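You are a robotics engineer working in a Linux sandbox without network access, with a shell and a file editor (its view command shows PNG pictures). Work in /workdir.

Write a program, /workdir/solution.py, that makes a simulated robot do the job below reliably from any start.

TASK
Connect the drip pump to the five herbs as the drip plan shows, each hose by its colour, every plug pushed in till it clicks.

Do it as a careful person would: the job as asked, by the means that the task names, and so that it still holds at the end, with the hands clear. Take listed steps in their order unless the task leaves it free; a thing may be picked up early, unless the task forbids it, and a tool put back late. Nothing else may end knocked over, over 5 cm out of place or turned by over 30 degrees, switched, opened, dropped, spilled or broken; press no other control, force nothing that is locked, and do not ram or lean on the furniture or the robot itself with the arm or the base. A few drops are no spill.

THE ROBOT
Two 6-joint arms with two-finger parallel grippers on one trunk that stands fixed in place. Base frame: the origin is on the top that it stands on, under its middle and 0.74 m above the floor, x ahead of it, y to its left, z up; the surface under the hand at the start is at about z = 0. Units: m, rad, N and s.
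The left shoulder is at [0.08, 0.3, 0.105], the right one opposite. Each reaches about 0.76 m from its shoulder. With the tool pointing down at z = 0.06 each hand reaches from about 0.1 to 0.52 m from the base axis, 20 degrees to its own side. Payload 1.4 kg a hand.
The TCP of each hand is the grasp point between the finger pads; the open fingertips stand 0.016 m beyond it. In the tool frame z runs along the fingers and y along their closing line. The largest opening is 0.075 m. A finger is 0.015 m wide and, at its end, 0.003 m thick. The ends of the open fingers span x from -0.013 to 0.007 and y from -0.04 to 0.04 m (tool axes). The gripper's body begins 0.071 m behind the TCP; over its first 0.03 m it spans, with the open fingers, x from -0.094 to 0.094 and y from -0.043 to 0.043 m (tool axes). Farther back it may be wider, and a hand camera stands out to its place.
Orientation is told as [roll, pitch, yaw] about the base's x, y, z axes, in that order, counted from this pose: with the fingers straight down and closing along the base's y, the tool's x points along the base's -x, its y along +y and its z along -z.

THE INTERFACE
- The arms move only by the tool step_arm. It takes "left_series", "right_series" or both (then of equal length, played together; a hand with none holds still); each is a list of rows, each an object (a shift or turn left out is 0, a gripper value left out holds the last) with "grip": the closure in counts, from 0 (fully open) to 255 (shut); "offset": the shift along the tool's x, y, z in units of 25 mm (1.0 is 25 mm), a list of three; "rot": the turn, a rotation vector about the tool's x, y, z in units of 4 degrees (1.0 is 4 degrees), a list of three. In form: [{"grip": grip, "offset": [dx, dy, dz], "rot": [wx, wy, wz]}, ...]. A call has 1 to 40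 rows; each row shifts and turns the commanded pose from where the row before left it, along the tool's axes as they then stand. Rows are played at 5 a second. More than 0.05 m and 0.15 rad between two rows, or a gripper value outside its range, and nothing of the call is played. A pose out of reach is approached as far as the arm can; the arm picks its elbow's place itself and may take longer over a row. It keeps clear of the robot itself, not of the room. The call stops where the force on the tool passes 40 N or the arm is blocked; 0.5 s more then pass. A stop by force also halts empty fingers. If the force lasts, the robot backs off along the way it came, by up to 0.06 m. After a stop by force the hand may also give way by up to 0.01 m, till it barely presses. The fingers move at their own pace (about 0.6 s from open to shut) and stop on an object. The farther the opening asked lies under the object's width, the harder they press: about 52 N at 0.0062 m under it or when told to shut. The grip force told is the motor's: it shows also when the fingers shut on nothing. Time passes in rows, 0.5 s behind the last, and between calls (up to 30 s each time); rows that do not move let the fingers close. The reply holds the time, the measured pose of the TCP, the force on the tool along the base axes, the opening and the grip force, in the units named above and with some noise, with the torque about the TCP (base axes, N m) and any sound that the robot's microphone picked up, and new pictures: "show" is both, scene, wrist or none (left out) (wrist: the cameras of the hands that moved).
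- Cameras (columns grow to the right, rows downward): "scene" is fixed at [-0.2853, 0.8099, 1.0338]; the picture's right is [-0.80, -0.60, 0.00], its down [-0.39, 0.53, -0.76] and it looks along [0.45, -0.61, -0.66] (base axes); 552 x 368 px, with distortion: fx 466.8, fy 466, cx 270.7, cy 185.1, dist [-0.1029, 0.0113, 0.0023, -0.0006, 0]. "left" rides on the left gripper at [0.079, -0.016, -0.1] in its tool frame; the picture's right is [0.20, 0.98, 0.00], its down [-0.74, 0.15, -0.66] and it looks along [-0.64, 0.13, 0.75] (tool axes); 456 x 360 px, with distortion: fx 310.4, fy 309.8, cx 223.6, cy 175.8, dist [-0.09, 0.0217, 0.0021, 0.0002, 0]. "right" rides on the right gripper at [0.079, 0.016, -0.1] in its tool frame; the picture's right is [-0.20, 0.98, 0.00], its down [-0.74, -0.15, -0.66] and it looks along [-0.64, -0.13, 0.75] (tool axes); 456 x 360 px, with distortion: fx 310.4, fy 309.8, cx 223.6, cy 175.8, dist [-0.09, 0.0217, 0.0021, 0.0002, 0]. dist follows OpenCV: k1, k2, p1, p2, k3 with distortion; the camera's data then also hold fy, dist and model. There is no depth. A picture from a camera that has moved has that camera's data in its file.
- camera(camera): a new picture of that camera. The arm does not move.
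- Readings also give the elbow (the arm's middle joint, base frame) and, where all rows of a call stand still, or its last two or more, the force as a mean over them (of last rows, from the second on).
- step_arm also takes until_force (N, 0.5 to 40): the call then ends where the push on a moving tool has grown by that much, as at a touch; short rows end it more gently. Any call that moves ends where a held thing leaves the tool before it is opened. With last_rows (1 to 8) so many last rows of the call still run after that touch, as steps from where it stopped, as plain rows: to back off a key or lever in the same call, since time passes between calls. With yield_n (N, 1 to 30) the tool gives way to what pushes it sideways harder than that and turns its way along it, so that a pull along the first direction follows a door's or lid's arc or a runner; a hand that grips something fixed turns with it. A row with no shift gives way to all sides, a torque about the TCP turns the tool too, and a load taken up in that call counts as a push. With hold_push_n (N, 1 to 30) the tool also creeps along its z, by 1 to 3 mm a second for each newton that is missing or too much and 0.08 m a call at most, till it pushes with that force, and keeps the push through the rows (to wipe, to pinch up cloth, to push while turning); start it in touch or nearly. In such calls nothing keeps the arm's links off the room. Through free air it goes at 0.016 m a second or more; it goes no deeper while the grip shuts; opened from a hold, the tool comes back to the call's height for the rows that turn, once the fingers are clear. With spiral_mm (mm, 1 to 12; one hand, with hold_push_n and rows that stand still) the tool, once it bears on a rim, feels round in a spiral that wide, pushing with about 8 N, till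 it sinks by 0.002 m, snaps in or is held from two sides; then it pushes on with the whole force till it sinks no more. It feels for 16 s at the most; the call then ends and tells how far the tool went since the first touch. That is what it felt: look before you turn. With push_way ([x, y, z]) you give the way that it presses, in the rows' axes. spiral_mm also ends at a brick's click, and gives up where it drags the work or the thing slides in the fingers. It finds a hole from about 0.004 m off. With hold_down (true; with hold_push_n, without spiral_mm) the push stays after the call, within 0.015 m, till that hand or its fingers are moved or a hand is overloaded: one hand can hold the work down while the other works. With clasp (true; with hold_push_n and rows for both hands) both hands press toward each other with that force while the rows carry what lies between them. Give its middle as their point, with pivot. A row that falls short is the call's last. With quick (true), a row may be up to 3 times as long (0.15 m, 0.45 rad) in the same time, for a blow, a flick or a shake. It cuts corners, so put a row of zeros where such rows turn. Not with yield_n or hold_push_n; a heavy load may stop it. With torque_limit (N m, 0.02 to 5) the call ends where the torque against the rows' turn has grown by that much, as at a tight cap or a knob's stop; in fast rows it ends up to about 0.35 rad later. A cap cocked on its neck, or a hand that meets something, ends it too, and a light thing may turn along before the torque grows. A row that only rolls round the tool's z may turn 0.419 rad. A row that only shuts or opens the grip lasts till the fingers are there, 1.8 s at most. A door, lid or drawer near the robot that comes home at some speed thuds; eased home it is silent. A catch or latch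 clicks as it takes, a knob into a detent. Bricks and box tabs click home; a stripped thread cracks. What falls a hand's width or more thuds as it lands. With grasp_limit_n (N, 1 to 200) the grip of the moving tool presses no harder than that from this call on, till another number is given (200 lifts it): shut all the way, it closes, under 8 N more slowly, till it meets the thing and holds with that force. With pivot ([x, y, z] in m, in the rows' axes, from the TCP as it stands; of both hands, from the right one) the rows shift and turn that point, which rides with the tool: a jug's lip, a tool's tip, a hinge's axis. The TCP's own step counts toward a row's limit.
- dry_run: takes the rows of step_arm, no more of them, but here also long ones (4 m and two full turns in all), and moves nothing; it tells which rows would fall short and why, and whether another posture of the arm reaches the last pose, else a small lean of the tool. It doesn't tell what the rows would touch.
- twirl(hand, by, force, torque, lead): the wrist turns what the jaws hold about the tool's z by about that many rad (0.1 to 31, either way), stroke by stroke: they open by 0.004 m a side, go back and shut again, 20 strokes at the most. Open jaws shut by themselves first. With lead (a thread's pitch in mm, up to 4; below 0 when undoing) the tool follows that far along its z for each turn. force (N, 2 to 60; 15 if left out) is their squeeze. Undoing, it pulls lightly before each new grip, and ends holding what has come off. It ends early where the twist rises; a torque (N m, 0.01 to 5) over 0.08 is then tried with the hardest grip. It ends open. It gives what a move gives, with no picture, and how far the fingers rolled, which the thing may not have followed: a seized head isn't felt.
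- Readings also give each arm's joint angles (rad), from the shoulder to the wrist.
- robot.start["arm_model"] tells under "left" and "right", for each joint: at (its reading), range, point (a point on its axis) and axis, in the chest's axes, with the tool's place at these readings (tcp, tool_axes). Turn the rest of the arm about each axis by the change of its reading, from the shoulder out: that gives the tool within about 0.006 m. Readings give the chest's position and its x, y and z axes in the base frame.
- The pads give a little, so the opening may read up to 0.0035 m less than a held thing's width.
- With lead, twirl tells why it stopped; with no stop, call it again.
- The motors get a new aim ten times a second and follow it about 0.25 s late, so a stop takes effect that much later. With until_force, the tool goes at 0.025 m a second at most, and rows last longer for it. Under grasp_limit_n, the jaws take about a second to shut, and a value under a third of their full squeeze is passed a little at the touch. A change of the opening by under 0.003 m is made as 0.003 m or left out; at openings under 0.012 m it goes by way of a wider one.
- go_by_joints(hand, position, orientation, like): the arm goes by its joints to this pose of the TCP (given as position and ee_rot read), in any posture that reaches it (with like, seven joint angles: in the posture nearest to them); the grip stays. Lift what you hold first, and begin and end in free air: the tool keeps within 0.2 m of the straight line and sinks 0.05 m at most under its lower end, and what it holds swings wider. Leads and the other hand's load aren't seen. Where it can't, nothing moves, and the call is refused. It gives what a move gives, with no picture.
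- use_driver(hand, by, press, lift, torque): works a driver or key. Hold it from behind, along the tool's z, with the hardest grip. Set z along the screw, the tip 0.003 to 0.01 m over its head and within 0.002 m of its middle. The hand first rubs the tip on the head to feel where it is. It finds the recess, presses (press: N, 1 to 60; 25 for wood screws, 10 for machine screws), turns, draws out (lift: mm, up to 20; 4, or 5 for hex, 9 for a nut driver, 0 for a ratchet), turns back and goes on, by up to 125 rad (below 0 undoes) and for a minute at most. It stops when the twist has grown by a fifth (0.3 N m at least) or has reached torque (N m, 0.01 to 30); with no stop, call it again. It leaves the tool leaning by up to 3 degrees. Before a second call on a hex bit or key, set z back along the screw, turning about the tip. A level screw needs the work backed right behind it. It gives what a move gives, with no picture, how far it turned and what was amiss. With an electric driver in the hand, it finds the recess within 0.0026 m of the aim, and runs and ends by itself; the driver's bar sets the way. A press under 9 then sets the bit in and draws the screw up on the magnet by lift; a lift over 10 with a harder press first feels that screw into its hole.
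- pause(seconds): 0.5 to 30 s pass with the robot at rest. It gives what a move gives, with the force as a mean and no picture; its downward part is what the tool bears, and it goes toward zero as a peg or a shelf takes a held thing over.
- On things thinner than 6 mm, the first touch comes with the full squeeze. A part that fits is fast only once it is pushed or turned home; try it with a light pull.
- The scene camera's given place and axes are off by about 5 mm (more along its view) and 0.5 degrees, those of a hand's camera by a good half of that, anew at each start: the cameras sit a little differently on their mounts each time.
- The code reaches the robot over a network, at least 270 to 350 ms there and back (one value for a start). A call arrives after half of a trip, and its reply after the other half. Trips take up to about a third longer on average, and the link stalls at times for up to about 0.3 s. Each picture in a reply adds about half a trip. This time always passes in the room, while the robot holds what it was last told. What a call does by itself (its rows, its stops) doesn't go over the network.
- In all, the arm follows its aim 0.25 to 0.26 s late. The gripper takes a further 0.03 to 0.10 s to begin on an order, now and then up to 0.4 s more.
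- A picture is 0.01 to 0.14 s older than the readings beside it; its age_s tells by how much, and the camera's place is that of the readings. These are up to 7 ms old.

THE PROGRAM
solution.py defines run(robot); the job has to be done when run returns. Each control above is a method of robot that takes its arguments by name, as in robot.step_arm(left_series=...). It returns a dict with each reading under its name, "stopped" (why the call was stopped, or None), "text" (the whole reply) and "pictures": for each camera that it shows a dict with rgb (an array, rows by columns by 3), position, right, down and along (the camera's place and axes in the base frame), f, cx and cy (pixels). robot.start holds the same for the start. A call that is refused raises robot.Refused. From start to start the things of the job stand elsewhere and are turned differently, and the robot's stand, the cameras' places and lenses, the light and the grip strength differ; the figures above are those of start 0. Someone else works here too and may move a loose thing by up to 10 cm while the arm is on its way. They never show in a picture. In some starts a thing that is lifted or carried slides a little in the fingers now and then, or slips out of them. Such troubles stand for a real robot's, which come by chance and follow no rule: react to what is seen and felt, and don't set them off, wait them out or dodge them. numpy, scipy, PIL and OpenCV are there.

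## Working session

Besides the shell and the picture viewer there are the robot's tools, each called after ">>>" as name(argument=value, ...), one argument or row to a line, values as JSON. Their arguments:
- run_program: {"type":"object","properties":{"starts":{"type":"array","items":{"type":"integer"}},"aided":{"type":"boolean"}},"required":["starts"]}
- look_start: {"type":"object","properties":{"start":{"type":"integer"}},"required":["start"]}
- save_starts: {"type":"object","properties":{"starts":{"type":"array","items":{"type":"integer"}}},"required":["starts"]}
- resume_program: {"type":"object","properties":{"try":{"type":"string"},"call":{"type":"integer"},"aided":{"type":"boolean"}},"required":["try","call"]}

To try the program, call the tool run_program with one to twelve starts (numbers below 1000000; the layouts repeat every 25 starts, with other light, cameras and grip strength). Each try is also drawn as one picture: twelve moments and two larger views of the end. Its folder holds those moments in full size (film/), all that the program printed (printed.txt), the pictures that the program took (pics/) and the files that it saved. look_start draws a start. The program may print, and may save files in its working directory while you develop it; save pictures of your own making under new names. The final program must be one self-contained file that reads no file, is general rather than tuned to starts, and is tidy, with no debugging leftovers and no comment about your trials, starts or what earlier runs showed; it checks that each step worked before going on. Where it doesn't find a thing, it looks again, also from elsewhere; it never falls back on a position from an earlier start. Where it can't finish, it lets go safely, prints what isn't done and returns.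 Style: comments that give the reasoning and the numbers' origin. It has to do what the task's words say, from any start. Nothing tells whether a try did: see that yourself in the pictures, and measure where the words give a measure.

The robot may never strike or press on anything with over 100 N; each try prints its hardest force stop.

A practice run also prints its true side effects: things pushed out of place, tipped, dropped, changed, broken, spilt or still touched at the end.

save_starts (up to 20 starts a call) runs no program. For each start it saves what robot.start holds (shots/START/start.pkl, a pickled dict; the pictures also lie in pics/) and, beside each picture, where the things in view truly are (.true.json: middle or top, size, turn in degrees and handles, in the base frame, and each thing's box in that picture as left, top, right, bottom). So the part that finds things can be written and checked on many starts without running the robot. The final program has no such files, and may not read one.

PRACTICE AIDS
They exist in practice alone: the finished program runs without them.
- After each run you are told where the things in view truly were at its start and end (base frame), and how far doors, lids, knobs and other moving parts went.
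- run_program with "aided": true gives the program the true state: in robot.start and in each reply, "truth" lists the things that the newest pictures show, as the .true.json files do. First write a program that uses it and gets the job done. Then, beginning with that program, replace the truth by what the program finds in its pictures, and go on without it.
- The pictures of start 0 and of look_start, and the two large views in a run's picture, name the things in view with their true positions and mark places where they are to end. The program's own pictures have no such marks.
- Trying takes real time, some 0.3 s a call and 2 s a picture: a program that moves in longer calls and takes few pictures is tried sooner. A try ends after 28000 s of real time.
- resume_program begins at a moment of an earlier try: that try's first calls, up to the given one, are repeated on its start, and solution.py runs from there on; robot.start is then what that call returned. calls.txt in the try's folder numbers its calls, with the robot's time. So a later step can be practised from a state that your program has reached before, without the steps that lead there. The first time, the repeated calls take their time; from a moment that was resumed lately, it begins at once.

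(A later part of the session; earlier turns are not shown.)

```bash
cd /workdir && cat src/80_job.py
```

```text
# ---------------------------------------------------------------------------- the job

# Left-hand poses (x, y, z, yaw and tilt in degrees), mirrored for the right hand, that show the
# table and the sockets with every joint in several positions. The first three have open fingers.
SURVEY = [(0.20, 0.20, 0.12, -50, 6), (0.20, 0.30, 0.10, -30, 0), (0.22, 0.36, 0.08, 17, 0),
          (0.20, 0.30, 0.15, 10, 15), (0.32, 0.30, 0.08, 0, 40), (0.26, 0.20, 0.13, -35, 15),
          (0.17, 0.12, 0.19, -65, 20), (0.26, -0.04, 0.08, -60, 38), (0.26, 0.00, 0.14, -5, 20),
          (0.32, 0.04, 0.08, 0, 40), (0.22, 0.04, 0.14, 45, 12), (0.27, 0.27, 0.10, 55, 30)]
# Places to look at when a plug isn't where it was expected; each view covers about 0.3 m.
SEARCH = [np.array([x, y, 0.0]) for x in (0.33, 0.18) for y in (-0.44, -0.22, 0.0, 0.22, 0.44)]


class Job:
    def __init__(self, robot):
        self.rig = Rig(robot)
        self.hands = [Hand(self.rig, arm) for arm in self.rig.arms]
        self.plan = {}
        self.expected = {}      # for each socket of the plan: where its plug was last seen or taken
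        self.clicked = set()    # the sockets whose plugs were heard to click
        self.missed = 0         # how often in a row the plug at hand could not be taken

    @property
    def panel(self):
        return self.rig.panel

    # ------------------------------------------------------------------ looking

    def survey(self):
        """Calibrate both arms and find the panel; returns the plugs seen."""
        rig, views = self.rig, []
        for arm in rig.arms:            # the hands start over the racks, close to the plan's board
            rig.slide(arm, np.array([0.27, 0.28 * arm.side, 0.16]), hand_axes(0, np.radians(12)), rest=2)
            rig.reset_aim(arm)
            print("lag", np.round((arm.command - arm.q) * 1000))  #DBG
        for arm in rig.arms:
            rig.tag = "survey"  #DBG
            for i, (x, y, z, yaw, tilt) in enumerate(SURVEY):
                q, _ = arm.reach(np.array([x, y * arm.side, z]),
                                 hand_axes(np.radians(yaw) * arm.side, np.radians(tilt)))
                views.append(rig.travel(arm, q, 0.07, grip=OPEN if i < 3 else SHUT, rest=2, look=True))
            colours = [view.table_colour() for view in views if view.arm is arm]
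            arm.table_colour = np.median([colour for colour in colours if colour is not None], axis=0)
        adjustment = Adjustment(rig.arms, views, rig.panel)
        errors = adjustment.run()
        print("fit", np.round(errors, 2), adjustment.panel.middle, adjustment.panel.yaw)  #DBG
        rig.panel = adjustment.panel
        return adjustment.plugs

    def read_plan(self):
        self.rig.tag = "plan"  #DBG
        for tilt, aside in ((59, 0.18), (56, 0.18), (62, 0.18), (59, 0.12)):
            for arm in sorted(self.rig.arms, key=lambda arm: arm.parked):
                # From up here the whole plan fits between the fingertips and the picture's edge.
                place = np.array([0.2, self.panel.middle[1] + aside * arm.side, 0.38])
                q, _ = arm.reach(place, hand_axes(-2.4 * aside * arm.side, np.radians(tilt)))
                plan = read_plan(self.rig.travel(arm, q, grip=SHUT, rest=2, look=True), self.panel)
                if plan:
                    return plan
        raise Trouble("the drip plan could not be read")

    def views_of(self, place):
        """Pictures of a place from above, each from another side."""
        rig = self.rig
        for arm in sorted(rig.arms, key=lambda arm: arm.parked):
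            bearing = arm.bearing(place)
            for yaw in (0.6 * bearing, 0.6 * bearing + 0.9 * arm.side, 0.6 * bearing - 0.9 * arm.side):
                # This puts the place 0.3 m from the camera, just short of the open fingertips.
                axes = hand_axes(yaw, np.radians(10))
                q, miss = arm.reach(place * [1, 1, 0] - 0.07 * heading(yaw) + 0.15 * UP, axes)
                if miss < 0.02 and rig.clearance(arm, q, 0.075)[0] > 0.02:
                    rig.tag = "find"  #DBG
                    rig.park(rig.other(arm))
                    path = rig.route(arm, q)
                    if path:
                        yield rig.follow(arm, path, grip=OPEN, rest=1, look=True)

    def loose_plugs(self, view, index):
        """The plugs on the table that may be the one for this socket, the likeliest first."""
        colour, other = self.hose_of(index)
        plugs = [plug for plug in find_plugs(view, colour, self.panel) if self.panel.gap(plug.place) > 0]
        if other in self.panel.seated:      # seen from above, a seated plug seems to lie on the table
            seated = self.panel.socket(other) - np.outer([0.005, 0.025], self.panel.inward)
            width = 2 * BARREL_R * view.focal / np.linalg.norm(seated[0] - view.place)
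            plugs = [plug for plug in plugs
                     if np.linalg.norm(view.project(seated) - plug.pixel, axis=1).min() > width]
        else:
            plugs = [plug for plug in plugs if np.linalg.norm(plug.place - self.expected[index])
                     < np.linalg.norm(plug.place - self.expected[other])]
        return sorted(plugs, key=lambda plug: np.linalg.norm(plug.place - self.expected[index])
                      + 0.1 * (3 - plug.barrel - plug.pin - plug.collar))

    def find(self, index):
        """The loose plug for a socket, as it lies now; None if it isn't on the table."""
        def sightings(place, count):
            for _, view in zip(range(count), self.views_of(place)):
                yield from self.loose_plugs(view, index)[:1]

        expected = self.expected[index]
        places = sorted(SEARCH, key=lambda place: np.linalg.norm(place - expected))
        for place, count in [(expected, 3)] + [(place, 1) for place in places]:
            plug = next(sightings(place, count), None)
            if plug and not (plug.whole and plug.range < 0.38):     # too far off to tell its way
                self.expected[index] = plug.place
                plug = next(sightings(plug.place, 3), None)
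            if plug:
                self.expected[index] = plug.place
                print("  found", show(plug), "match %.2f %.2f %.2f" % (plug.barrel, plug.pin, plug.collar), "moved %.0f" % (1000 * np.linalg.norm(plug.place - expected)))  #DBG
                return plug
        return None

    # ------------------------------------------------------------------ planning

    def hose_of(self, index):
        """The colour that belongs in a socket, and the socket of that hose's other end."""
        return next((colour, sum(ends) - index) for colour, ends in self.plan.items() if index in ends)

    def grasps(self, plug, hands, tilts, rolls, **options):
        """Hands and grasps that can take a plug, in the order of these rolls (degrees) and tilts.
        Next to the panel or to an arm's foot the hand has to lean away."""
        for roll in np.radians([way * roll for roll in rolls for way in ((1, -1) if roll else (1,))]):
            for tilt in tilts:
                grasp = Grasp.planned(tilt, roll, **options)
                for hand in sorted(hands, key=lambda hand: hand.arm.parked):
                    if hand.can_get_to(grasp, plug):
                        yield hand, grasp

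    def choose(self, plug, index, setbacks):
        """A hand and grasp for a plug, a spot to take it to, if any, and whether that hand goes on
        to the socket. For that it has to reach the socket and take the plug from behind."""
        servers = [hand for hand in self.hands if hand.serves(index)]
        others = [hand for hand in self.hands if hand not in servers]
        if setbacks % 2 == 0:           # after a setback the other way gets its turn
            for hand, grasp in self.grasps(plug, servers, [TILT], [0]):
                return hand, grasp, None, True
        fallback = None
        for rolls in ([0, 12], [22, 30]):
            for hands, reverse in ((servers, False), (others, False), (servers, True), (others, True)):
                onward = hands is servers and not reverse
                # Pressing flat pushes the plug further up between the fingers, so that needs room.
                ways = self.grasps(plug, hands, [STEEP, STEEP / 3, TILT], rolls, reverse=reverse,
                                   depth=0.003 if onward else 0.0055)
                for hand, grasp in itertools.islice(ways, 1):
                    spot = (self.pressing_spot(hand, plug) if onward
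                            else self.handover_spot(hand, grasp, plug, index, servers))
                    if spot:
                        return hand, grasp, spot, onward
                    fallback = fallback or (hand, grasp)
        if fallback:                    # at least nearer to the socket
            nearer = Plug(plug.colour, self.panel.socket(index) - 0.17 * self.panel.inward, plug.axis)
            return *fallback, self.resting_spot(*fallback, nearer), False
        return None

    def spots(self, colour, near, yaw, view=None):
        """Places and headings on the open table, within the tether's reach. First come those nearest
        to a place and to yaw(places), and on which a view shows no other hose."""
        places = np.array([(x, y, BARREL_R) for x in np.arange(0.18, 0.35, 0.015)
                           for y in np.arange(-0.48, 0.49, 0.015)])
        places = places[self.rig.within_tether(places, 0.05)]
        yaws = np.radians(np.arange(-135, 136, 15))
        # A turn by 0.1 rad counts like a shift by 0.01 m, and a hose in the way like 0.2 m.
        cost = (np.linalg.norm(places - near, axis=1)[:, None]
                + 0.1 * np.abs(wrap(yaws - np.reshape(yaw(places), (-1, 1)))))
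        if view and len(places):
            taken = np.max([shade for name, shade in view.shades.items() if name != colour], axis=0)
            taken = cv2.GaussianBlur(taken, (0, 0), 0.01 * view.focal / 0.28)
            for along in (-0.018, 0, 0.018):
                points = places[:, None] + along * heading(yaws, 0 * yaws).T
                pixels = view.project(points.reshape(-1, 3)).reshape(*cost.shape, 2).astype(np.float32)
                cost += 0.4 * cv2.remap(taken, pixels, None, cv2.INTER_LINEAR, borderValue=0.15)
        tried = []
        for i, k in zip(*np.unravel_index(np.argsort(cost, axis=None), cost.shape)):
            if not any(k == j and np.linalg.norm(places[i] - place) < 0.04 for place, j in tried):
                tried.append((places[i], k))
                yield Plug(colour, places[i], heading(yaws[k]))

    def pressing_spot(self, hand, plug):
        """Where a hand can press a plug flat, with the wrist well inside its range."""
        return next((spot for spot in self.spots(plug.colour, plug.place, lambda _: plug.yaw, plug.view)
                     if hand.twist(spot.place, spot.yaw) < np.radians(60)
                     and hand.posture(Grasp.planned(), spot, 0.02) is not None), None)

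    def handover_spot(self, hand, grasp, plug, index, servers):
        """Where a hand can leave a plug for one that seats it. Once let go, the plug turns to point
        away from the hose's other end, give or take the 25 degrees left here of the wrist's 110."""
        def away(places):
            return np.arctan2(*(places - self.expected[self.hose_of(index)[1]]).T[1::-1])

        for spot in self.spots(plug.colour, self.panel.socket(index) - 0.17 * self.panel.inward, away, plug.view):
            sprung = Plug(plug.colour, spot.place, heading(away(spot.place)))
            takers = [server for server in servers if server.twist(spot.place, sprung.yaw) < np.radians(85)]
            if (takers and abs(wrap(spot.yaw - sprung.yaw)) < np.radians(50)
                    and hand.posture(grasp.upright(), spot, 0.015) is not None
                    and any(taker.posture(Grasp.planned(STEEP), sprung, 0.015) is not None for taker in takers)):
                return spot
        return None

    def resting_spot(self, hand, grasp, plug):
        """The spot nearest to a place and heading where a hand can lay down what it holds."""
        for spot in self.spots(plug.colour, plug.place, lambda _: plug.yaw):
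            if hand.posture(grasp.upright(), spot, 0.02) is not None:
                return spot
        raise Trouble(f"there is no room to lay the {plug.colour} hose down")

    # ------------------------------------------------------------------ doing

    def tether(self, index):
        """Keep the hand within the hose's length of its other end, if that is plugged in."""
        other = self.hose_of(index)[1]
        anchor = self.panel.socket(other) - 0.04 * self.panel.inward
        self.rig.tether = (anchor, HOSE_LENGTH + 0.02) if other in self.panel.seated else None

    def moved(self, index, place):
        """Note that a plug was taken to this place, drawing its hose's other end after it."""
        other = self.hose_of(index)[1]
        self.expected[index] = place
        span = self.expected[other] - place
        if other not in self.panel.seated:
            self.expected[other] = place + span * min(1.0, 0.42 / np.linalg.norm(span))

    def tug(self, index, plug):
        """Draw a plug that can't be taken, or isn't on the table, into the open by its hose."""
        colour, other = self.hose_of(index)
        end = plug.place if plug else self.expected[index]

        def holds(view, near, hands):
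            """Ways to take the hose, those nearest to a place and clear of other hoses first."""
            stretches = [s for s in find_hose(view, colour, self.panel)
                         if np.linalg.norm([s.place - end, s.place - self.expected[other]], axis=1).min() > 0.05]
            for stretch in sorted(stretches, key=lambda s: np.linalg.norm(s.place - near) + 0.15 * s.crowding):
                for way in (stretch.axis, -stretch.axis):
                    stretch = Plug(colour, stretch.place, way)
                    for hand, grasp in self.grasps(stretch, hands, np.radians([15]), [0, 12], depth=HOSE_R, room=HOSE_R):
                        yield hand, grasp, stretch

        for share in (0.2, 0.55, 0.2, 0.8):
            view = next(self.views_of(end + share * (self.expected[other] - end)), None)
            hold = next(holds(view, end, self.hands), None) if view else None
            # Where a hose arches, it seems to lie elsewhere till the camera is in line with it.
            for _ in range(3 if hold else 0):
                hand, grasp, stretch = hold
                print("  tug", hand.arm.name, show(stretch), showg(grasp))  #DBG
                hold = next((h for h in holds(hand.hover(grasp, stretch), stretch.place, [hand])
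                             if h[2].axis @ stretch.axis > 0.5), None)
                if not hold:
                    break
                if np.linalg.norm(hold[2].place - stretch.place) < 0.02:
                    return self.draw(*hold, end, index)
        raise Trouble(f"the {colour} hose cannot be reached")

    def draw(self, hand, grasp, stretch, end, index):
        rig, arm = self.rig, hand.arm
        tail = np.linalg.norm(stretch.place - end)
        # Toward the robot and along the hose, so that the plug has to follow.
        ideal = stretch.shifted(0.06 * (stretch.place - end) / tail - 0.15 * self.panel.inward)
        self.tether(index)
        if rig.tether:                  # only the hose that is seen to be there can be counted on
            anchor, length = rig.tether
            rig.tether = anchor, min(length, np.linalg.norm(stretch.place - anchor) + 0.07)
        spot = self.resting_spot(hand, grasp, ideal)
        rig.tag = "hose"  #DBG
        hand.approach(grasp, stretch, 0.018)
        rig.look(arm)  #DBG
        hand.approach(grasp, stretch, 0)
        hand.squeeze(LIGHT / 2)         # a hose that is held fast then runs through the fingers
        print("   gap", arm.opening, "to", show(spot))  #DBG
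        if not 0.6 * 2 * HOSE_R < arm.opening < 1.4 * 2 * HOSE_R:
            raise Trouble(f"the fingers did not close on the {stretch.colour} hose alone")
        hand.grasp = grasp
        hand.put_down(spot, 0.05)
        self.moved(index, spot.place + tail * (end - spot.place) / np.linalg.norm(end - spot.place) * [1, 1, 0])

    def pick_up(self, hand, grasp, plug, index):
        """Look at a plug once more from close by, as it may have been moved meanwhile, and take it."""
        view = hand.hover(grasp, plug)
        seen = [p for p in self.loose_plugs(view, index)
                if np.linalg.norm(p.place - plug.place) < 0.03 and abs(p.axis @ plug.axis) > 0.8]
        print("   seen", [show(p) for p in seen])  #DBG
        if seen:
            plug = Plug(plug.colour, seen[0].place, seen[0].axis * np.sign(seen[0].axis @ plug.axis))
        if not grasp.reverse:           # this also finds white, which may not show in the hand's shadow
            fit = fit_plug(view, plug, np.array([0.003, 0.0015 if seen else 0.003, 0.0015, 0.08, 0.08]))
            print("   fit ", show(fit), hand.truth(view, fit))  #DBG
            if fit.quality > 0.38:
                plug, seen = fit, True
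        if not seen:
            raise Trouble(f"the {plug.colour} plug is not where it was seen")
        hand.pick(grasp, plug)

    def fetch(self, index, setbacks):
        """Bring a loose plug to its socket, or at least to where it is easier to take."""
        plug = self.find(index)
        self.tether(index)
        way = self.choose(plug, index, setbacks) if plug and self.missed < 2 else None
        self.rig.tether = None
        if not way:
            self.missed = 0
            return self.tug(index, plug)
        hand, grasp, spot, onward = way
        print("  take", hand.arm.name, showg(grasp), "onward" if onward else "hand over", spot and show(spot), "t %.0f" % self.rig.reply["time"])  #DBG
        self.missed += 1
        self.pick_up(hand, grasp, plug, index)
        self.missed = 0
        self.tether(index)
        if spot:
            self.moved(index, spot.place)
            if not onward:
                return hand.put_down(spot)
            hand.press_flat(spot)
        self.moved(index, self.panel.socket(index) - 0.06 * self.panel.inward)
        socket = hand.insert(plug.colour, index)
        self.panel.seated[index] = plug.colour
        # Push fits take up to 25 N. More than 21 N takes a flatter hand than the table allows.
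        if hand.push(socket, (4, 10, 16, 21)):
            self.clicked.add(index)
            hand.let_go()
        elif hand.press_home(plug.colour, index):
            self.clicked.add(index)

    def standing_out(self, index):
        """Look at a socket: how far its plug is short of home, or None if it holds no such plug."""
        panel, colour = self.panel, self.hose_of(index)[0]
        plug = Plug(colour, panel.socket(index) - (BARREL_HALF + DETENT / 2) * panel.inward, panel.inward)
        for hand in sorted(self.hands, key=lambda hand: hand.arm.parked):
            if hand.serves(index):
                view = hand.hover(Grasp.planned(), plug, 0.075)
                self.rig.log[-1]["tag"] = "check"  #DBG
                seen = fit_plug(view, plug, np.array([0.002, 0.002, 0.0004, 0.02, 0.01]))
                share = PlugPatch(view, colour, seen.place).match(seen.place, seen.axis)[0]
                print("  check", index, show(seen), "out %.1f share %.2f" % ((panel.gap(seen.place) - BARREL_HALF) * 1000, share), hand.truth(view, seen))  #DBG
                print("    ring q %.2f" % fit_sockets(view, panel, panel.socket(index)[None], np.array([0.002, 0.002, 0.001]))[1])  #DBG
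                if seen.quality > 0.5 or seen.quality > 0.35 and share > 0.5:
                    return panel.gap(seen.place) - BARREL_HALF
        return None

    def finish_plug(self, index, setbacks):
        """Push home a plug that sits in its hole without having clicked, with each hand in turn."""
        colour, out = self.hose_of(index)[0], self.standing_out(index)
        if out is None:
            del self.panel.seated[index]
            raise Trouble(f"the {colour} plug has dropped out of its socket")
        hands = [hand for hand in self.hands if hand.serves(index)]
        # One that looks home and has withstood the hardest push has clicked unheard.
        if not (setbacks and out < DETENT / 3 or hands[setbacks % len(hands)].press_home(colour, index)):
            raise Trouble(f"the {colour} plug does not click")
        self.clicked.add(index)

    def empty_hands(self, index):
        """After trouble: lay down what is held, away from the panel, and open the fingers."""
        for hand in self.hands:
            try:
                if hand.grasp and hand.holds_plug() and index not in self.panel.seated:
                    colour = self.hose_of(index)[0]
                    if hand.draw_back():
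                        spot = self.resting_spot(hand, hand.resting(), hand.grasp.plug(colour, hand.arm.pose))
                        self.moved(index, spot.place)
                        hand.put_down(spot)
                    else:
                        self.panel.seated[index] = colour
            except Trouble as trouble:
                print(f"Letting go where the hand is: {trouble}.")
            try:
                if hand.grasp or not hand.arm.parked and hand.arm.opening < AJAR - 0.002:
                    hand.let_go()
            except Trouble as trouble:
                print(f"The hand could not be lifted: {trouble}.")
        self.rig.tether = None

    def seat(self, index):
        print("socket", index, self.hose_of(index)[0], "t %.0f" % self.rig.reply["time"])  #DBG
        setbacks = self.missed = 0
        for _ in range(8):
            if index in self.clicked:
                return
            try:
                (self.finish_plug if index in self.panel.seated else self.fetch)(index, setbacks)
                setbacks = 0
            except Trouble as trouble:
                print(f"Trying again: {trouble}.")
                setbacks += 1
                self.empty_hands(index)

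    def check(self):
        """Hoses that cross may have pulled on plugs that were seated before."""
        for index in sorted(self.clicked, key=lambda index: SOCKETS[index]):
            out = self.standing_out(index)
            if out is None or out > DETENT / 2:
                self.clicked.remove(index)
            if out is None:
                del self.panel.seated[index]

    def run(self):
        plugs = self.survey()
        print("plugs", [show(p) for p in plugs])  #DBG
        self.plan = self.read_plan()
        for colour, (outlet, pot) in self.plan.items():
            # The end that lies toward the pot's side goes to the pot, so the hose makes no loop.
            side = np.sign(SOCKETS[pot]) * self.panel.left
            ends = sorted((plug for plug in plugs if plug.colour == colour), key=lambda p: p.place @ side)
            places = [plug.place for plug in ends]
            if not ends:
                places = [np.array([0.3, 0, 0]) + reach * side for reach in (-0.22, 0.22)]
            elif np.linalg.norm(places[0] - places[-1]) < 0.2:      # one end only: the hose runs back
                places = sorted([places[0], places[0] - HOSE_LENGTH * np.sign(ends[0].axis @ side) * side],
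                                key=lambda place: place @ side)
            self.expected.update({outlet: places[0], pot: places[-1]})
        # Hoses next to the panel go first, before seated ones hang over them.
        hoses = sorted(self.plan.values(), key=lambda ends: min(self.panel.gap(self.expected[i]) for i in ends))
        for _ in range(ROUNDS):
            for outlet, pot in hoses:
                self.seat(pot)
                self.seat(outlet)
            self.check()
            if len(self.clicked) == 2 * len(hoses):
                break
        for arm in self.rig.arms:
            self.rig.park(arm)


ROUNDS = 2


def run(robot):
    job = Job(robot)
    try:
        job.run()
    finally:  #DBG
        builtins.print("clicked", sorted(job.clicked), "seated", sorted(job.panel.seated), "t %.0f" % job.rig.reply["time"])  #DBG
        pickle.dump((robot.start, job.rig.log), open("log.pkl", "wb"))  #DBG
```

```bash
cd /workdir && cat src/10_head.py src/20_arm.py src/50_motion.py
```

```text
"""Connect the drip pump to the herbs as the drip plan shows.

The arms' readings are off by degrees, so the program first calibrates each arm against what
its hand camera sees. It then reads the plan and takes the plugs one by one: find, grasp, line
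up with the socket in the hand camera, push till it clicks, check.

Units are m, rad and N. "True" poses are calibrated ones; "read" poses are the robot's own.
"""
import itertools
import pickle  #DBG

import cv2
import numpy as np
from scipy.optimize import least_squares
from scipy.spatial.transform import Rotation

import builtins  #DBG
def print(*a): builtins.print(*a, file=open("dbg.txt", "a"))  #DBG
UP = np.array([0.0, 0.0, 1.0])

# The parts' sizes, measured in calibrated hand-camera pictures.
BARREL_R, BARREL_HALF = 0.008, 0.014    # a plug's coloured barrel; its middle is the plug's origin
PIN_R, PIN_END = 0.003, 0.026           # the brass pin ahead of it
COLLAR_R, COLLAR_END = 0.004, 0.0218    # the black collar behind it
HOSE_R, HOSE_LENGTH = 0.003, 0.43
SOCKET_Z, PANEL_TOP = 0.050, 0.10       # pump and racks stand in one row, their fronts flush
# Places along that row, to the left of the pump's middle: outlets 1 to 5, then the six pots.
OUTLETS = [0.08, 0.04, 0.0, -0.04, -0.08]
POTS = [0.38, 0.28, 0.18, -0.18, -0.28, -0.38]
SOCKETS = np.array(OUTLETS + POTS)

# Hose colours as (log R/G, log B/G) once the grey table is made neutral; brass reads as yellow.
CHROMA = {"red": (1.15, -0.12), "green": (-0.35, -0.68), "blue": (-0.5, 0.45),
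          "yellow": (0.2, -1.0)}
COLOURS = list(CHROMA) + ["white"]

# A finger's front edge slopes by 42 degrees. With the hand leaning back that much from the plug,
# the finger stays behind the barrel's front and the hand's body clears the pump's tank.
TILT = np.radians(41)


class Trouble(Exception):
    """A step did not work out; the caller decides whether to try again."""


# ---------------------------------------------------------------------------- geometry

POINTING_DOWN = np.diag([-1.0, 1.0, -1.0])


def turn(vector):
    return cv2.Rodrigues(np.asarray(vector, float))[0]


def turn_vector(matrix):
    return Rotation.from_matrix(matrix).as_rotvec()


def wrap(angle):
    return (angle + np.pi) % (2 * np.pi) - np.pi


def heading(yaw, pitch=0.0):
    return np.array([np.cos(yaw) * np.cos(pitch), np.sin(yaw) * np.cos(pitch), np.sin(pitch)])


def hand_axes(yaw, tilt, roll=0.0):
    """Tool axes with the fingers tilted from straight down toward yaw, rolled about that heading."""
    return turn(yaw * UP) @ turn([roll, 0, 0]) @ turn([0, -tilt, 0]) @ POINTING_DOWN


class Panel:
    """The common front of the pump and the racks."""

    def __init__(self, x, y, yaw):
        self.middle = np.array([x, y, SOCKET_Z])
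        self.yaw = yaw
        self.inward = heading(yaw)
        self.left = heading(yaw + np.pi / 2)
        self.seated = {}                # the colour of the plug in each socket that has one

    def socket(self, index):
        return self.middle + np.multiply.outer(SOCKETS[index], self.left)

    def gap(self, points):
        """How far points lie in front of the panel."""
        return (self.middle - points) @ self.inward

    def clearance(self, points):
        """Distance to the panel, to the tank and plants (9 mm behind it, 0.19 m high) and to the
        plan's board (0.1 m behind it)."""
        gap, z = self.gap(points), points[..., 2]
        return np.min([np.maximum(gap, z - PANEL_TOP), np.maximum(gap + 0.009, z - 0.19),
                       gap + 0.1], axis=0)

    def plug_clearance(self, points):
        """Distance to the seated plugs, which stand out by 0.045 m with the hose's stiff end."""
        ahead = np.maximum(self.gap(points) - 0.045 + BARREL_R, 0)
        return min((np.linalg.norm([ahead, (points - self.socket(index)) @ self.left,
                                    points[:, 2] - SOCKET_Z], axis=0).min() - BARREL_R
                    for index in self.seated), default=1.0)


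# ---------------------------------------------------------------------------- arms

class Arm:
    """One arm's kinematics, calibration and latest readings."""

    JOINTS = [0, 1, 3, 4, 5, 6]         # the readings' third joint is a dummy
    # The calibration, as prior and spread: six joint offsets, a shift of the whole arm, the
    # camera's shift and turn on its mount, and for the wrist's pitch and yaw the sag per N m and
    # the play that the hand's weight takes up.
    PRIOR = np.r_[np.zeros(15), np.radians([0.4, 1.0, 1.0, 0.5])]
    SPREAD = np.r_[np.radians([0.7, 0.5, 1.2, 2.5, 2.5, 3.0]), 0.012, 0.006, 0.006,
                   [0.003] * 3, np.radians([0.3] * 3), np.radians([0.2, 0.5, 0.3, 0.2])]
    # Measured: the joints give like springs (N m per rad), and friction makes each trail its
    # command by a fixed angle.
    STIFFNESS = np.array([250, 250, 250, 15, 17, 15])
    FRICTION = np.array([0.0007, 0.002, 0.0015, 0.007, 0.007, 0.007])
    # Under a push the wrist's pitch and yaw bend further than they read (rad per N m).
    FLEX = np.radians([0, 0, 0, 0.25, 0.7, 0])

    def __init__(self, start, name):
        self.name = name
        self.side = 1 if name == "left" else -1
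        model, chest = start["arm_model"][name], np.array(start["chest position"])
        self.zero = np.array(model["at"])[self.JOINTS]
        self.limits = np.array(model["range"])[self.JOINTS]
        self.points = np.array(model["point"])[self.JOINTS] + chest
        axes = np.array(model["axis"])[self.JOINTS]
        self.axes = axes / np.linalg.norm(axes, axis=1, keepdims=True)
        self.tcp = np.array(model["tcp"]) + chest
        self.tool = Rotation.from_matrix(np.array(model["tool_axes"]).T).as_matrix()
        self.calibration = self.PRIOR.copy()
        self.table_colour = None
        self.parked = False
        self.note(start)
        self.aim_at_reading()

    def aim_at_reading(self):
        self.command, self.aim = self.q, self.read      # as joints, and as the pose rows start from
        self.slack = np.zeros(6)        # how far each joint trails its command through friction

    def note(self, reply):
        self.opening = reply[self.name + "_finger_gap"]
        self.read = (np.array(reply[self.name + "_position"]),
                     Rotation.from_euler("xyz", reply[self.name + "_ee_rot"]).as_matrix()
                     @ POINTING_DOWN)
        # The pose is told more finely than the joints, so these are refined to agree with it.
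        q = np.array(reply[self.name + "_joint angles"])[self.JOINTS]
        miss, jacobian = self.miss(q, *self.read)
        self.q = q + np.linalg.solve(jacobian.T @ jacobian + 2e-5 * np.eye(6), jacobian.T @ miss)
        self.force = np.array(reply.get(self.name + "_mean force", reply[self.name + "_ft_force"]))  #DBG

    def chain(self, q):
        """The TCP's place and axes, and a point on and the direction of each joint's axis."""
        axes, shift = np.eye(3), np.zeros(3)
        points, directions = np.empty((6, 3)), np.empty((6, 3))
        for i in range(6):
            points[i], directions[i] = axes @ self.points[i] + shift, axes @ self.axes[i]
            axes = axes @ turn(self.axes[i] * (q[i] - self.zero[i]))
            shift = points[i] - axes @ self.points[i]
        return axes @ self.tcp + shift, axes @ self.tool, points, directions

    def wrist_load(self, q):
        """The weight's torque on the wrist's pitch and yaw joints, from rough link masses."""
        place, axes, points, directions = self.chain(q)
        masses = np.array([0.45, 0.4, 0.6])
        centres = np.array([(points[3] + points[4]) / 2, points[5], place + axes @ [-0.04, 0, -0.11]])
        return np.array([np.cross(masses[j - 3:] @ (centres[j - 3:] - points[j]), -9.8 * UP)
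                         @ directions[j] for j in (3, 4)])

    @staticmethod
    def joint_error(load, calibration):
        error = calibration[:6].copy()
        error[3:5] += calibration[15:17] * load + calibration[17:19] * np.tanh(load / 0.05)
        return error

    def true_pose(self, q):
        place, axes, _, _ = self.chain(q + self.joint_error(self.wrist_load(q), self.calibration))
        return place + self.calibration[6:9], axes

    @property
    def pose(self):
        return self.true_pose(self.q)

    def miss(self, q, place, axes):
        """What posture q lacks of a pose, and the Jacobian; turns count with a lever of 0.1 m."""
        at, now, points, directions = self.chain(q)
        return (np.r_[place - at, 0.1 * turn_vector(axes @ now.T)],
                np.vstack([np.cross(directions, at - points).T, 0.1 * directions.T]))

    def solve(self, place, axes, q, margin=0.04):
        """Joint readings that give this true pose, or come nearest to it, and the miss left."""
        q = np.array(q, float)
        low, high = self.limits[:, 0] + margin, self.limits[:, 1] - margin
        low[2] = 0.3                    # a straight elbow is a singularity
        for step in range(40):
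            if step % 3 == 0:
                error = self.joint_error(self.wrist_load(q), self.calibration)
            miss, jacobian = self.miss(q + error, place - self.calibration[6:9], axes)
            pull = jacobian.T @ miss
            jacobian[:, ((q <= low) & (pull < 0)) | ((q >= high) & (pull > 0))] = 0
            change = np.linalg.solve(jacobian.T @ jacobian + 2e-5 * np.eye(6), jacobian.T @ miss)
            size = np.abs(change).max()
            q = np.clip(q + change * 0.5 / max(size, 0.5), low, high)
            if size < 2e-4 and step % 3 == 0:
                break
        return q, np.linalg.norm(miss)

    def bearing(self, place):
        return np.arctan2(place[1] - self.points[0, 1], place[0] - self.points[0, 0])

    def reach(self, place, axes):
        """As solve, from a posture that faces the place with the wrist turned toward the goal."""
        bearing, forward = self.bearing(place), axes[:, 2] - axes[:, 0]
        twist = wrap(np.arctan2(forward[1], forward[0]) - bearing)
        return self.solve(place, axes, [bearing * self.axes[0, 2], 0.3, 1.7, 1.0, 1.57,
                                        np.clip(twist * self.side, -2, 2)])

    def outline(self, q, opening):
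        """Points on the hand's outline: the fingertips first, then the rest."""
        place, axes, points, directions = self.chain(
            q + self.joint_error(self.wrist_load(q), self.calibration))
        half = opening / 2
        corners = [(0.007, half + 0.003, 0.016), (-0.005, half + 0.003, 0.016),
                   (-0.025, half + 0.008, -0.009), (-0.049, half + 0.014, -0.027),
                   (0.007, half + 0.012, -0.02), (0.007, 0.043, -0.06), (0.01, 0.043, -0.09),
                   (-0.09, 0.043, -0.06), (-0.094, 0.043, -0.1), (-0.075, 0.03, -0.19)]
        local = [(x, s * y, z) for x, y, z in corners for s in (1, -1)]
        # The camera is a 25 mm cube on a stalk.
        local += [(0.085 + x, y - 0.017 * self.side, -0.105 + z)
                  for x, z in ((0.015, 0.012), (0.015, -0.015)) for y in (-0.013, 0.013)]
        # The wrist's yaw motor sticks out 0.055 m along its axis.
        motor = points[4] + 0.055 * self.side * directions[4] + 0.03 * np.r_[np.eye(3), -np.eye(3)]
        return np.vstack([place + np.array(local) @ axes.T, motor]) + self.calibration[6:9]


# ---------------------------------------------------------------------------- motion

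OPEN, SHUT = 0, 255


def grip_for(opening):
    return int(round(255 * (1 - opening / 0.075)))


class Rig:
    """Moves the arms through true poses, clear of the table and the panel, and takes pictures."""

    def __init__(self, robot):
        self.robot = robot
        self.arms = [Arm(robot.start, name) for name in ("left", "right")]
        self.panel = Panel(0.41, 0.0, 0.0)      # a cautious bound until it has been seen
        self.reply = robot.start
        self.heard = ""
        self.tether = None              # where the hose in hand is plugged in, and its free length
        self.log, self.tag = [], ""  #DBG

    def other(self, arm):
        return self.arms[1 - self.arms.index(arm)]

    def take(self, reply):
        self.reply = reply
        self.heard += "".join(line for line in reply["text"].splitlines() if line.startswith("heard"))
        for arm in self.arms:
            arm.note(reply)
        self.record()  #DBG
        return reply

    def record(self):  #DBG
        self.log.append(dict(self.reply, aims=[a.aim for a in self.arms], commands=[a.command for a in self.arms], slacks=[a.slack for a in self.arms], cals=[a.calibration.copy() for a in self.arms], tabs=[a.table_colour for a in self.arms], panel=(*self.panel.middle[:2], self.panel.yaw), tag=getattr(self, "tag", "")))  #DBG
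  #DBG
    @staticmethod
    def rows(start, goal, step, turn_step):
        """Rows of at most these lengths that lead straight from one read pose to another."""
        (place, axes), rows = start, []
        rotation = turn_vector(axes.T @ goal[1])
        count = int(max(np.linalg.norm(goal[0] - place) / step, np.linalg.norm(rotation) / turn_step)) + 1
        for _ in range(count):
            rows.append({"offset": (axes.T @ (goal[0] - place) / count / 0.025).tolist(),
                         "rot": (rotation / count / np.radians(4)).tolist()})
            axes = axes @ turn(rotation / count)
        return rows

    def follow(self, arm, path, grip=None, rest=0, look=False, step=0.045, **options):
        """Command these postures in turn, in rows of at most step; rest adds rows that stand still.
        With look, it returns the hand camera's View."""
        rows, arm.parked = [], False
        for q in path:
            goal = arm.chain(q)[:2]
            rows += self.rows(arm.aim, goal, step, 0.14)
            arm.slack = np.clip(arm.slack + q - arm.command, -Arm.FRICTION, Arm.FRICTION)
            arm.command, arm.aim = q, goal
        rows = rows + [{} for _ in range(rest)] or [{}]
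        if grip is not None:
            rows[0]["grip"] = grip
        while rows:
            now, rows = rows[:40], rows[40:]
            reply = self.take(self.robot.step_arm(**{arm.name + "_series": now}, **options,
                                                  show="wrist" if look and not rows else "none"))
            if reply["stopped"] or "out of reach" in reply["text"]:
                self.reset_aim(arm)
                raise Trouble(f"the {arm.name} arm {reply['stopped'] or 'fell short of its goal'}")
        return self.look(arm) if look else None

    def admits(self, arm, path):
        """Whether the robot, which knows its own shape, would follow this path to its end."""
        poses = [arm.aim] + [arm.chain(q)[:2] for q in path[::-1 - len(path) // 40][::-1]]
        rows = [row for start, goal in zip(poses, poses[1:]) for row in self.rows(start, goal, 1, 4)]
        return "fall short" not in self.robot.dry_run(**{arm.name + "_series": rows})["text"]

    def look(self, arm):
        pictures = self.reply["pictures"]
        if arm.name not in pictures:
            pictures = self.robot.camera(camera=arm.name)["pictures"]
            self.reply = dict(self.reply, pictures=pictures); self.record()  #DBG
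        return View(pictures[arm.name], arm)

    def reset_aim(self, arm):
        """Rows are relative to a commanded pose that the robot doesn't tell, and a stop changes it.
        One absolute move, to where the hand is, makes it known again."""
        reply = self.reply
        arm.aim_at_reading()
        try:
            self.take(self.robot.go_by_joints(hand=arm.name, position=reply[arm.name + "_position"],
                                              orientation=reply[arm.name + "_ee_rot"],
                                              like=reply[arm.name + "_joint angles"]))
        except self.robot.Refused as refusal:
            print(f"The {arm.name} arm's aim stays as it is: {refusal}")

    def clearance(self, arm, q, opening=0.03):
        """The hand's least distances from the panel and the robot's three feet, and from the table."""
        points = arm.outline(q, opening)
        feet = [(a.points[0, :2], 0.06) for a in self.arms] + [(np.zeros(2), 0.045)]
        room = min(np.maximum(np.linalg.norm(points[:, :2] - middle, axis=1) - radius,
                              points[:, 2] - 0.16).min() for middle, radius in feet)
        return min(self.panel.clearance(points).min(), room), points[:, 2].min()

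    def line(self, arm, q, place, axes, spacing=0.02):
        """Joint readings along a straight line from posture q to a true pose."""
        start, start_axes = arm.true_pose(q)
        rotation = turn_vector(axes @ start_axes.T)
        count = int(max(np.linalg.norm(place - start) / spacing, np.linalg.norm(rotation) / 0.13)) + 1
        path = []
        for share in np.arange(1, count + 1) / count:
            q, _ = arm.solve(start + share * (place - start), turn(share * rotation) @ start_axes, q)
            path.append(q)
        return path

    def slide(self, arm, place, axes, **options):
        """A straight move to a true pose; the hand ends a few millimetres short."""
        return self.follow(arm, self.line(arm, arm.q, place, axes, spacing=0.04), **options)

    def settle(self, arm, place, axes, tolerance=0.001, tries=3):
        """A short straight move to a true pose, with each joint's friction taken up first, repeated
        till the readings agree. Returns what is still missing."""
        for attempt in range(tries):
            path = self.line(arm, arm.q, place, axes)
            move = path[-1] - arm.q
            # Joints that are right to about 0.2 mm at the fingers are left alone.
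            wanted = np.abs(move) > [0.0006, 0.0006, 0.0006, 0.0012, 0.0012, 0.008]
            lead = arm.command - arm.q + wanted * (Arm.FRICTION * np.sign(move) - arm.slack)
            self.follow(arm, [q + lead for q in [arm.q] + path], rest=2)
            now, now_axes = arm.pose
            miss = place - now
            if np.linalg.norm(miss) > 0.003: print("      settle", np.round(miss * 1000, 1), np.round(np.degrees(turn_vector(axes @ now_axes.T)), 1), np.round(arm.force))  #DBG
            if np.linalg.norm(miss) < tolerance or np.linalg.norm(miss) > 0.008 and attempt:
                break                   # there, or blocked
        return miss

    def sweep(self, arm, start, goal, straight):
        """Postures from start to goal, by the joints; with straight, the TCP keeps to a line."""
        ends = arm.true_pose(start)[0], arm.true_pose(goal)[0]
        count = int(max(np.abs(goal - start).max() / 0.12, np.linalg.norm(ends[1] - ends[0]) / 0.04)) + 1
        path = []
        for share in np.arange(1, count + 1) / count:
            q = start + share * (goal - start)
            if straight:
                q, _ = arm.solve(ends[0] + share * (ends[1] - ends[0]), arm.true_pose(q)[1], q)
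            path.append(q)
        return path

    def raised(self, arm, q, height, room=0.035):
        """The posture near q with the hand at least that high, and that far back from the panel."""
        place, axes = arm.true_pose(q)
        points = arm.outline(q, 0.03)
        shift = (max(0.0, height - points[:, 2].min()) * UP
                 - max(0.0, room - self.panel.clearance(points).min()) * self.panel.inward)
        return arm.solve(place + shift, axes, q)[0]

    def route(self, arm, goal, height=0.08):
        """A path to a posture, or None: up and back from the panel, across at a height that clears
        the seated plugs, then down."""
        if np.abs(arm.command - arm.q).max() > 0.04:    # the aim drifts by about 1 mm a call
            self.reset_aim(arm)
        first, last = self.raised(arm, arm.q, height), self.raised(arm, goal, height)
        middle = arm.reach(np.array([0.26, 0.2 * arm.side, 0.15]), hand_axes(0, np.radians(25)))[0]
        tight = []
        for stops, straight in (([], True), ([], False), ([middle], True), ([middle], False)):
            stops = [first] + stops + [last]
            across = [q for a, b in zip(stops, stops[1:]) for q in self.sweep(arm, a, b, straight)]
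            room, lowest = np.min([self.clearance(arm, q) for q in across], axis=0)
            if room < 0.002 or lowest < 0.02 or not all(self.within_tether(arm.true_pose(q)[0]) for q in across):
                print("   no route", round(room, 3), round(lowest, 3))  #DBG
                continue
            path = self.sweep(arm, arm.q, first, True) + across + self.sweep(arm, last, goal, True)
            path = [q for before, q in zip([arm.q] + path, path) if np.abs(q - before).max() > 1e-3] or [goal]
            spare = min(room - 0.012, lowest - height + 0.015)
            if spare < 0:
                tight.append((spare, path))
            elif self.admits(arm, path):
                return path
            else: print("   not admitted", self.tag)  #DBG
        if tight: print("   tight route", [round(float(o[0]), 3) for o in tight])  #DBG
        return next((path for _, path in sorted(tight, key=lambda option: -option[0])
                     if self.admits(arm, path)), None)

    def within_tether(self, places, slack=0.0):
        if not self.tether:
            return np.ones(np.shape(places)[:-1], bool)
        anchor, length = self.tether
        return np.linalg.norm(places - anchor, axis=-1) < length - slack

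    def travel(self, arm, goal, height=0.08, **options):
        self.park(self.other(arm))
        path = self.route(arm, goal, height)
        if not path:
            raise Trouble(f"the {arm.name} arm has no clear way")
        return self.follow(arm, path, **options)

    def park(self, arm):
        """Swing an arm aside, stretched so far that its elbow leaves the middle too."""
        if not arm.parked:
            aside = arm.reach(np.array([0.2, 0.54 * arm.side, 0.19]), hand_axes(1.0 * arm.side, 0.4))[0]
            path = self.route(arm, aside, 0.09)
            if not path:
                raise Trouble(f"the {arm.name} arm has no clear way aside")
            self.follow(arm, path)
            arm.parked = True
```

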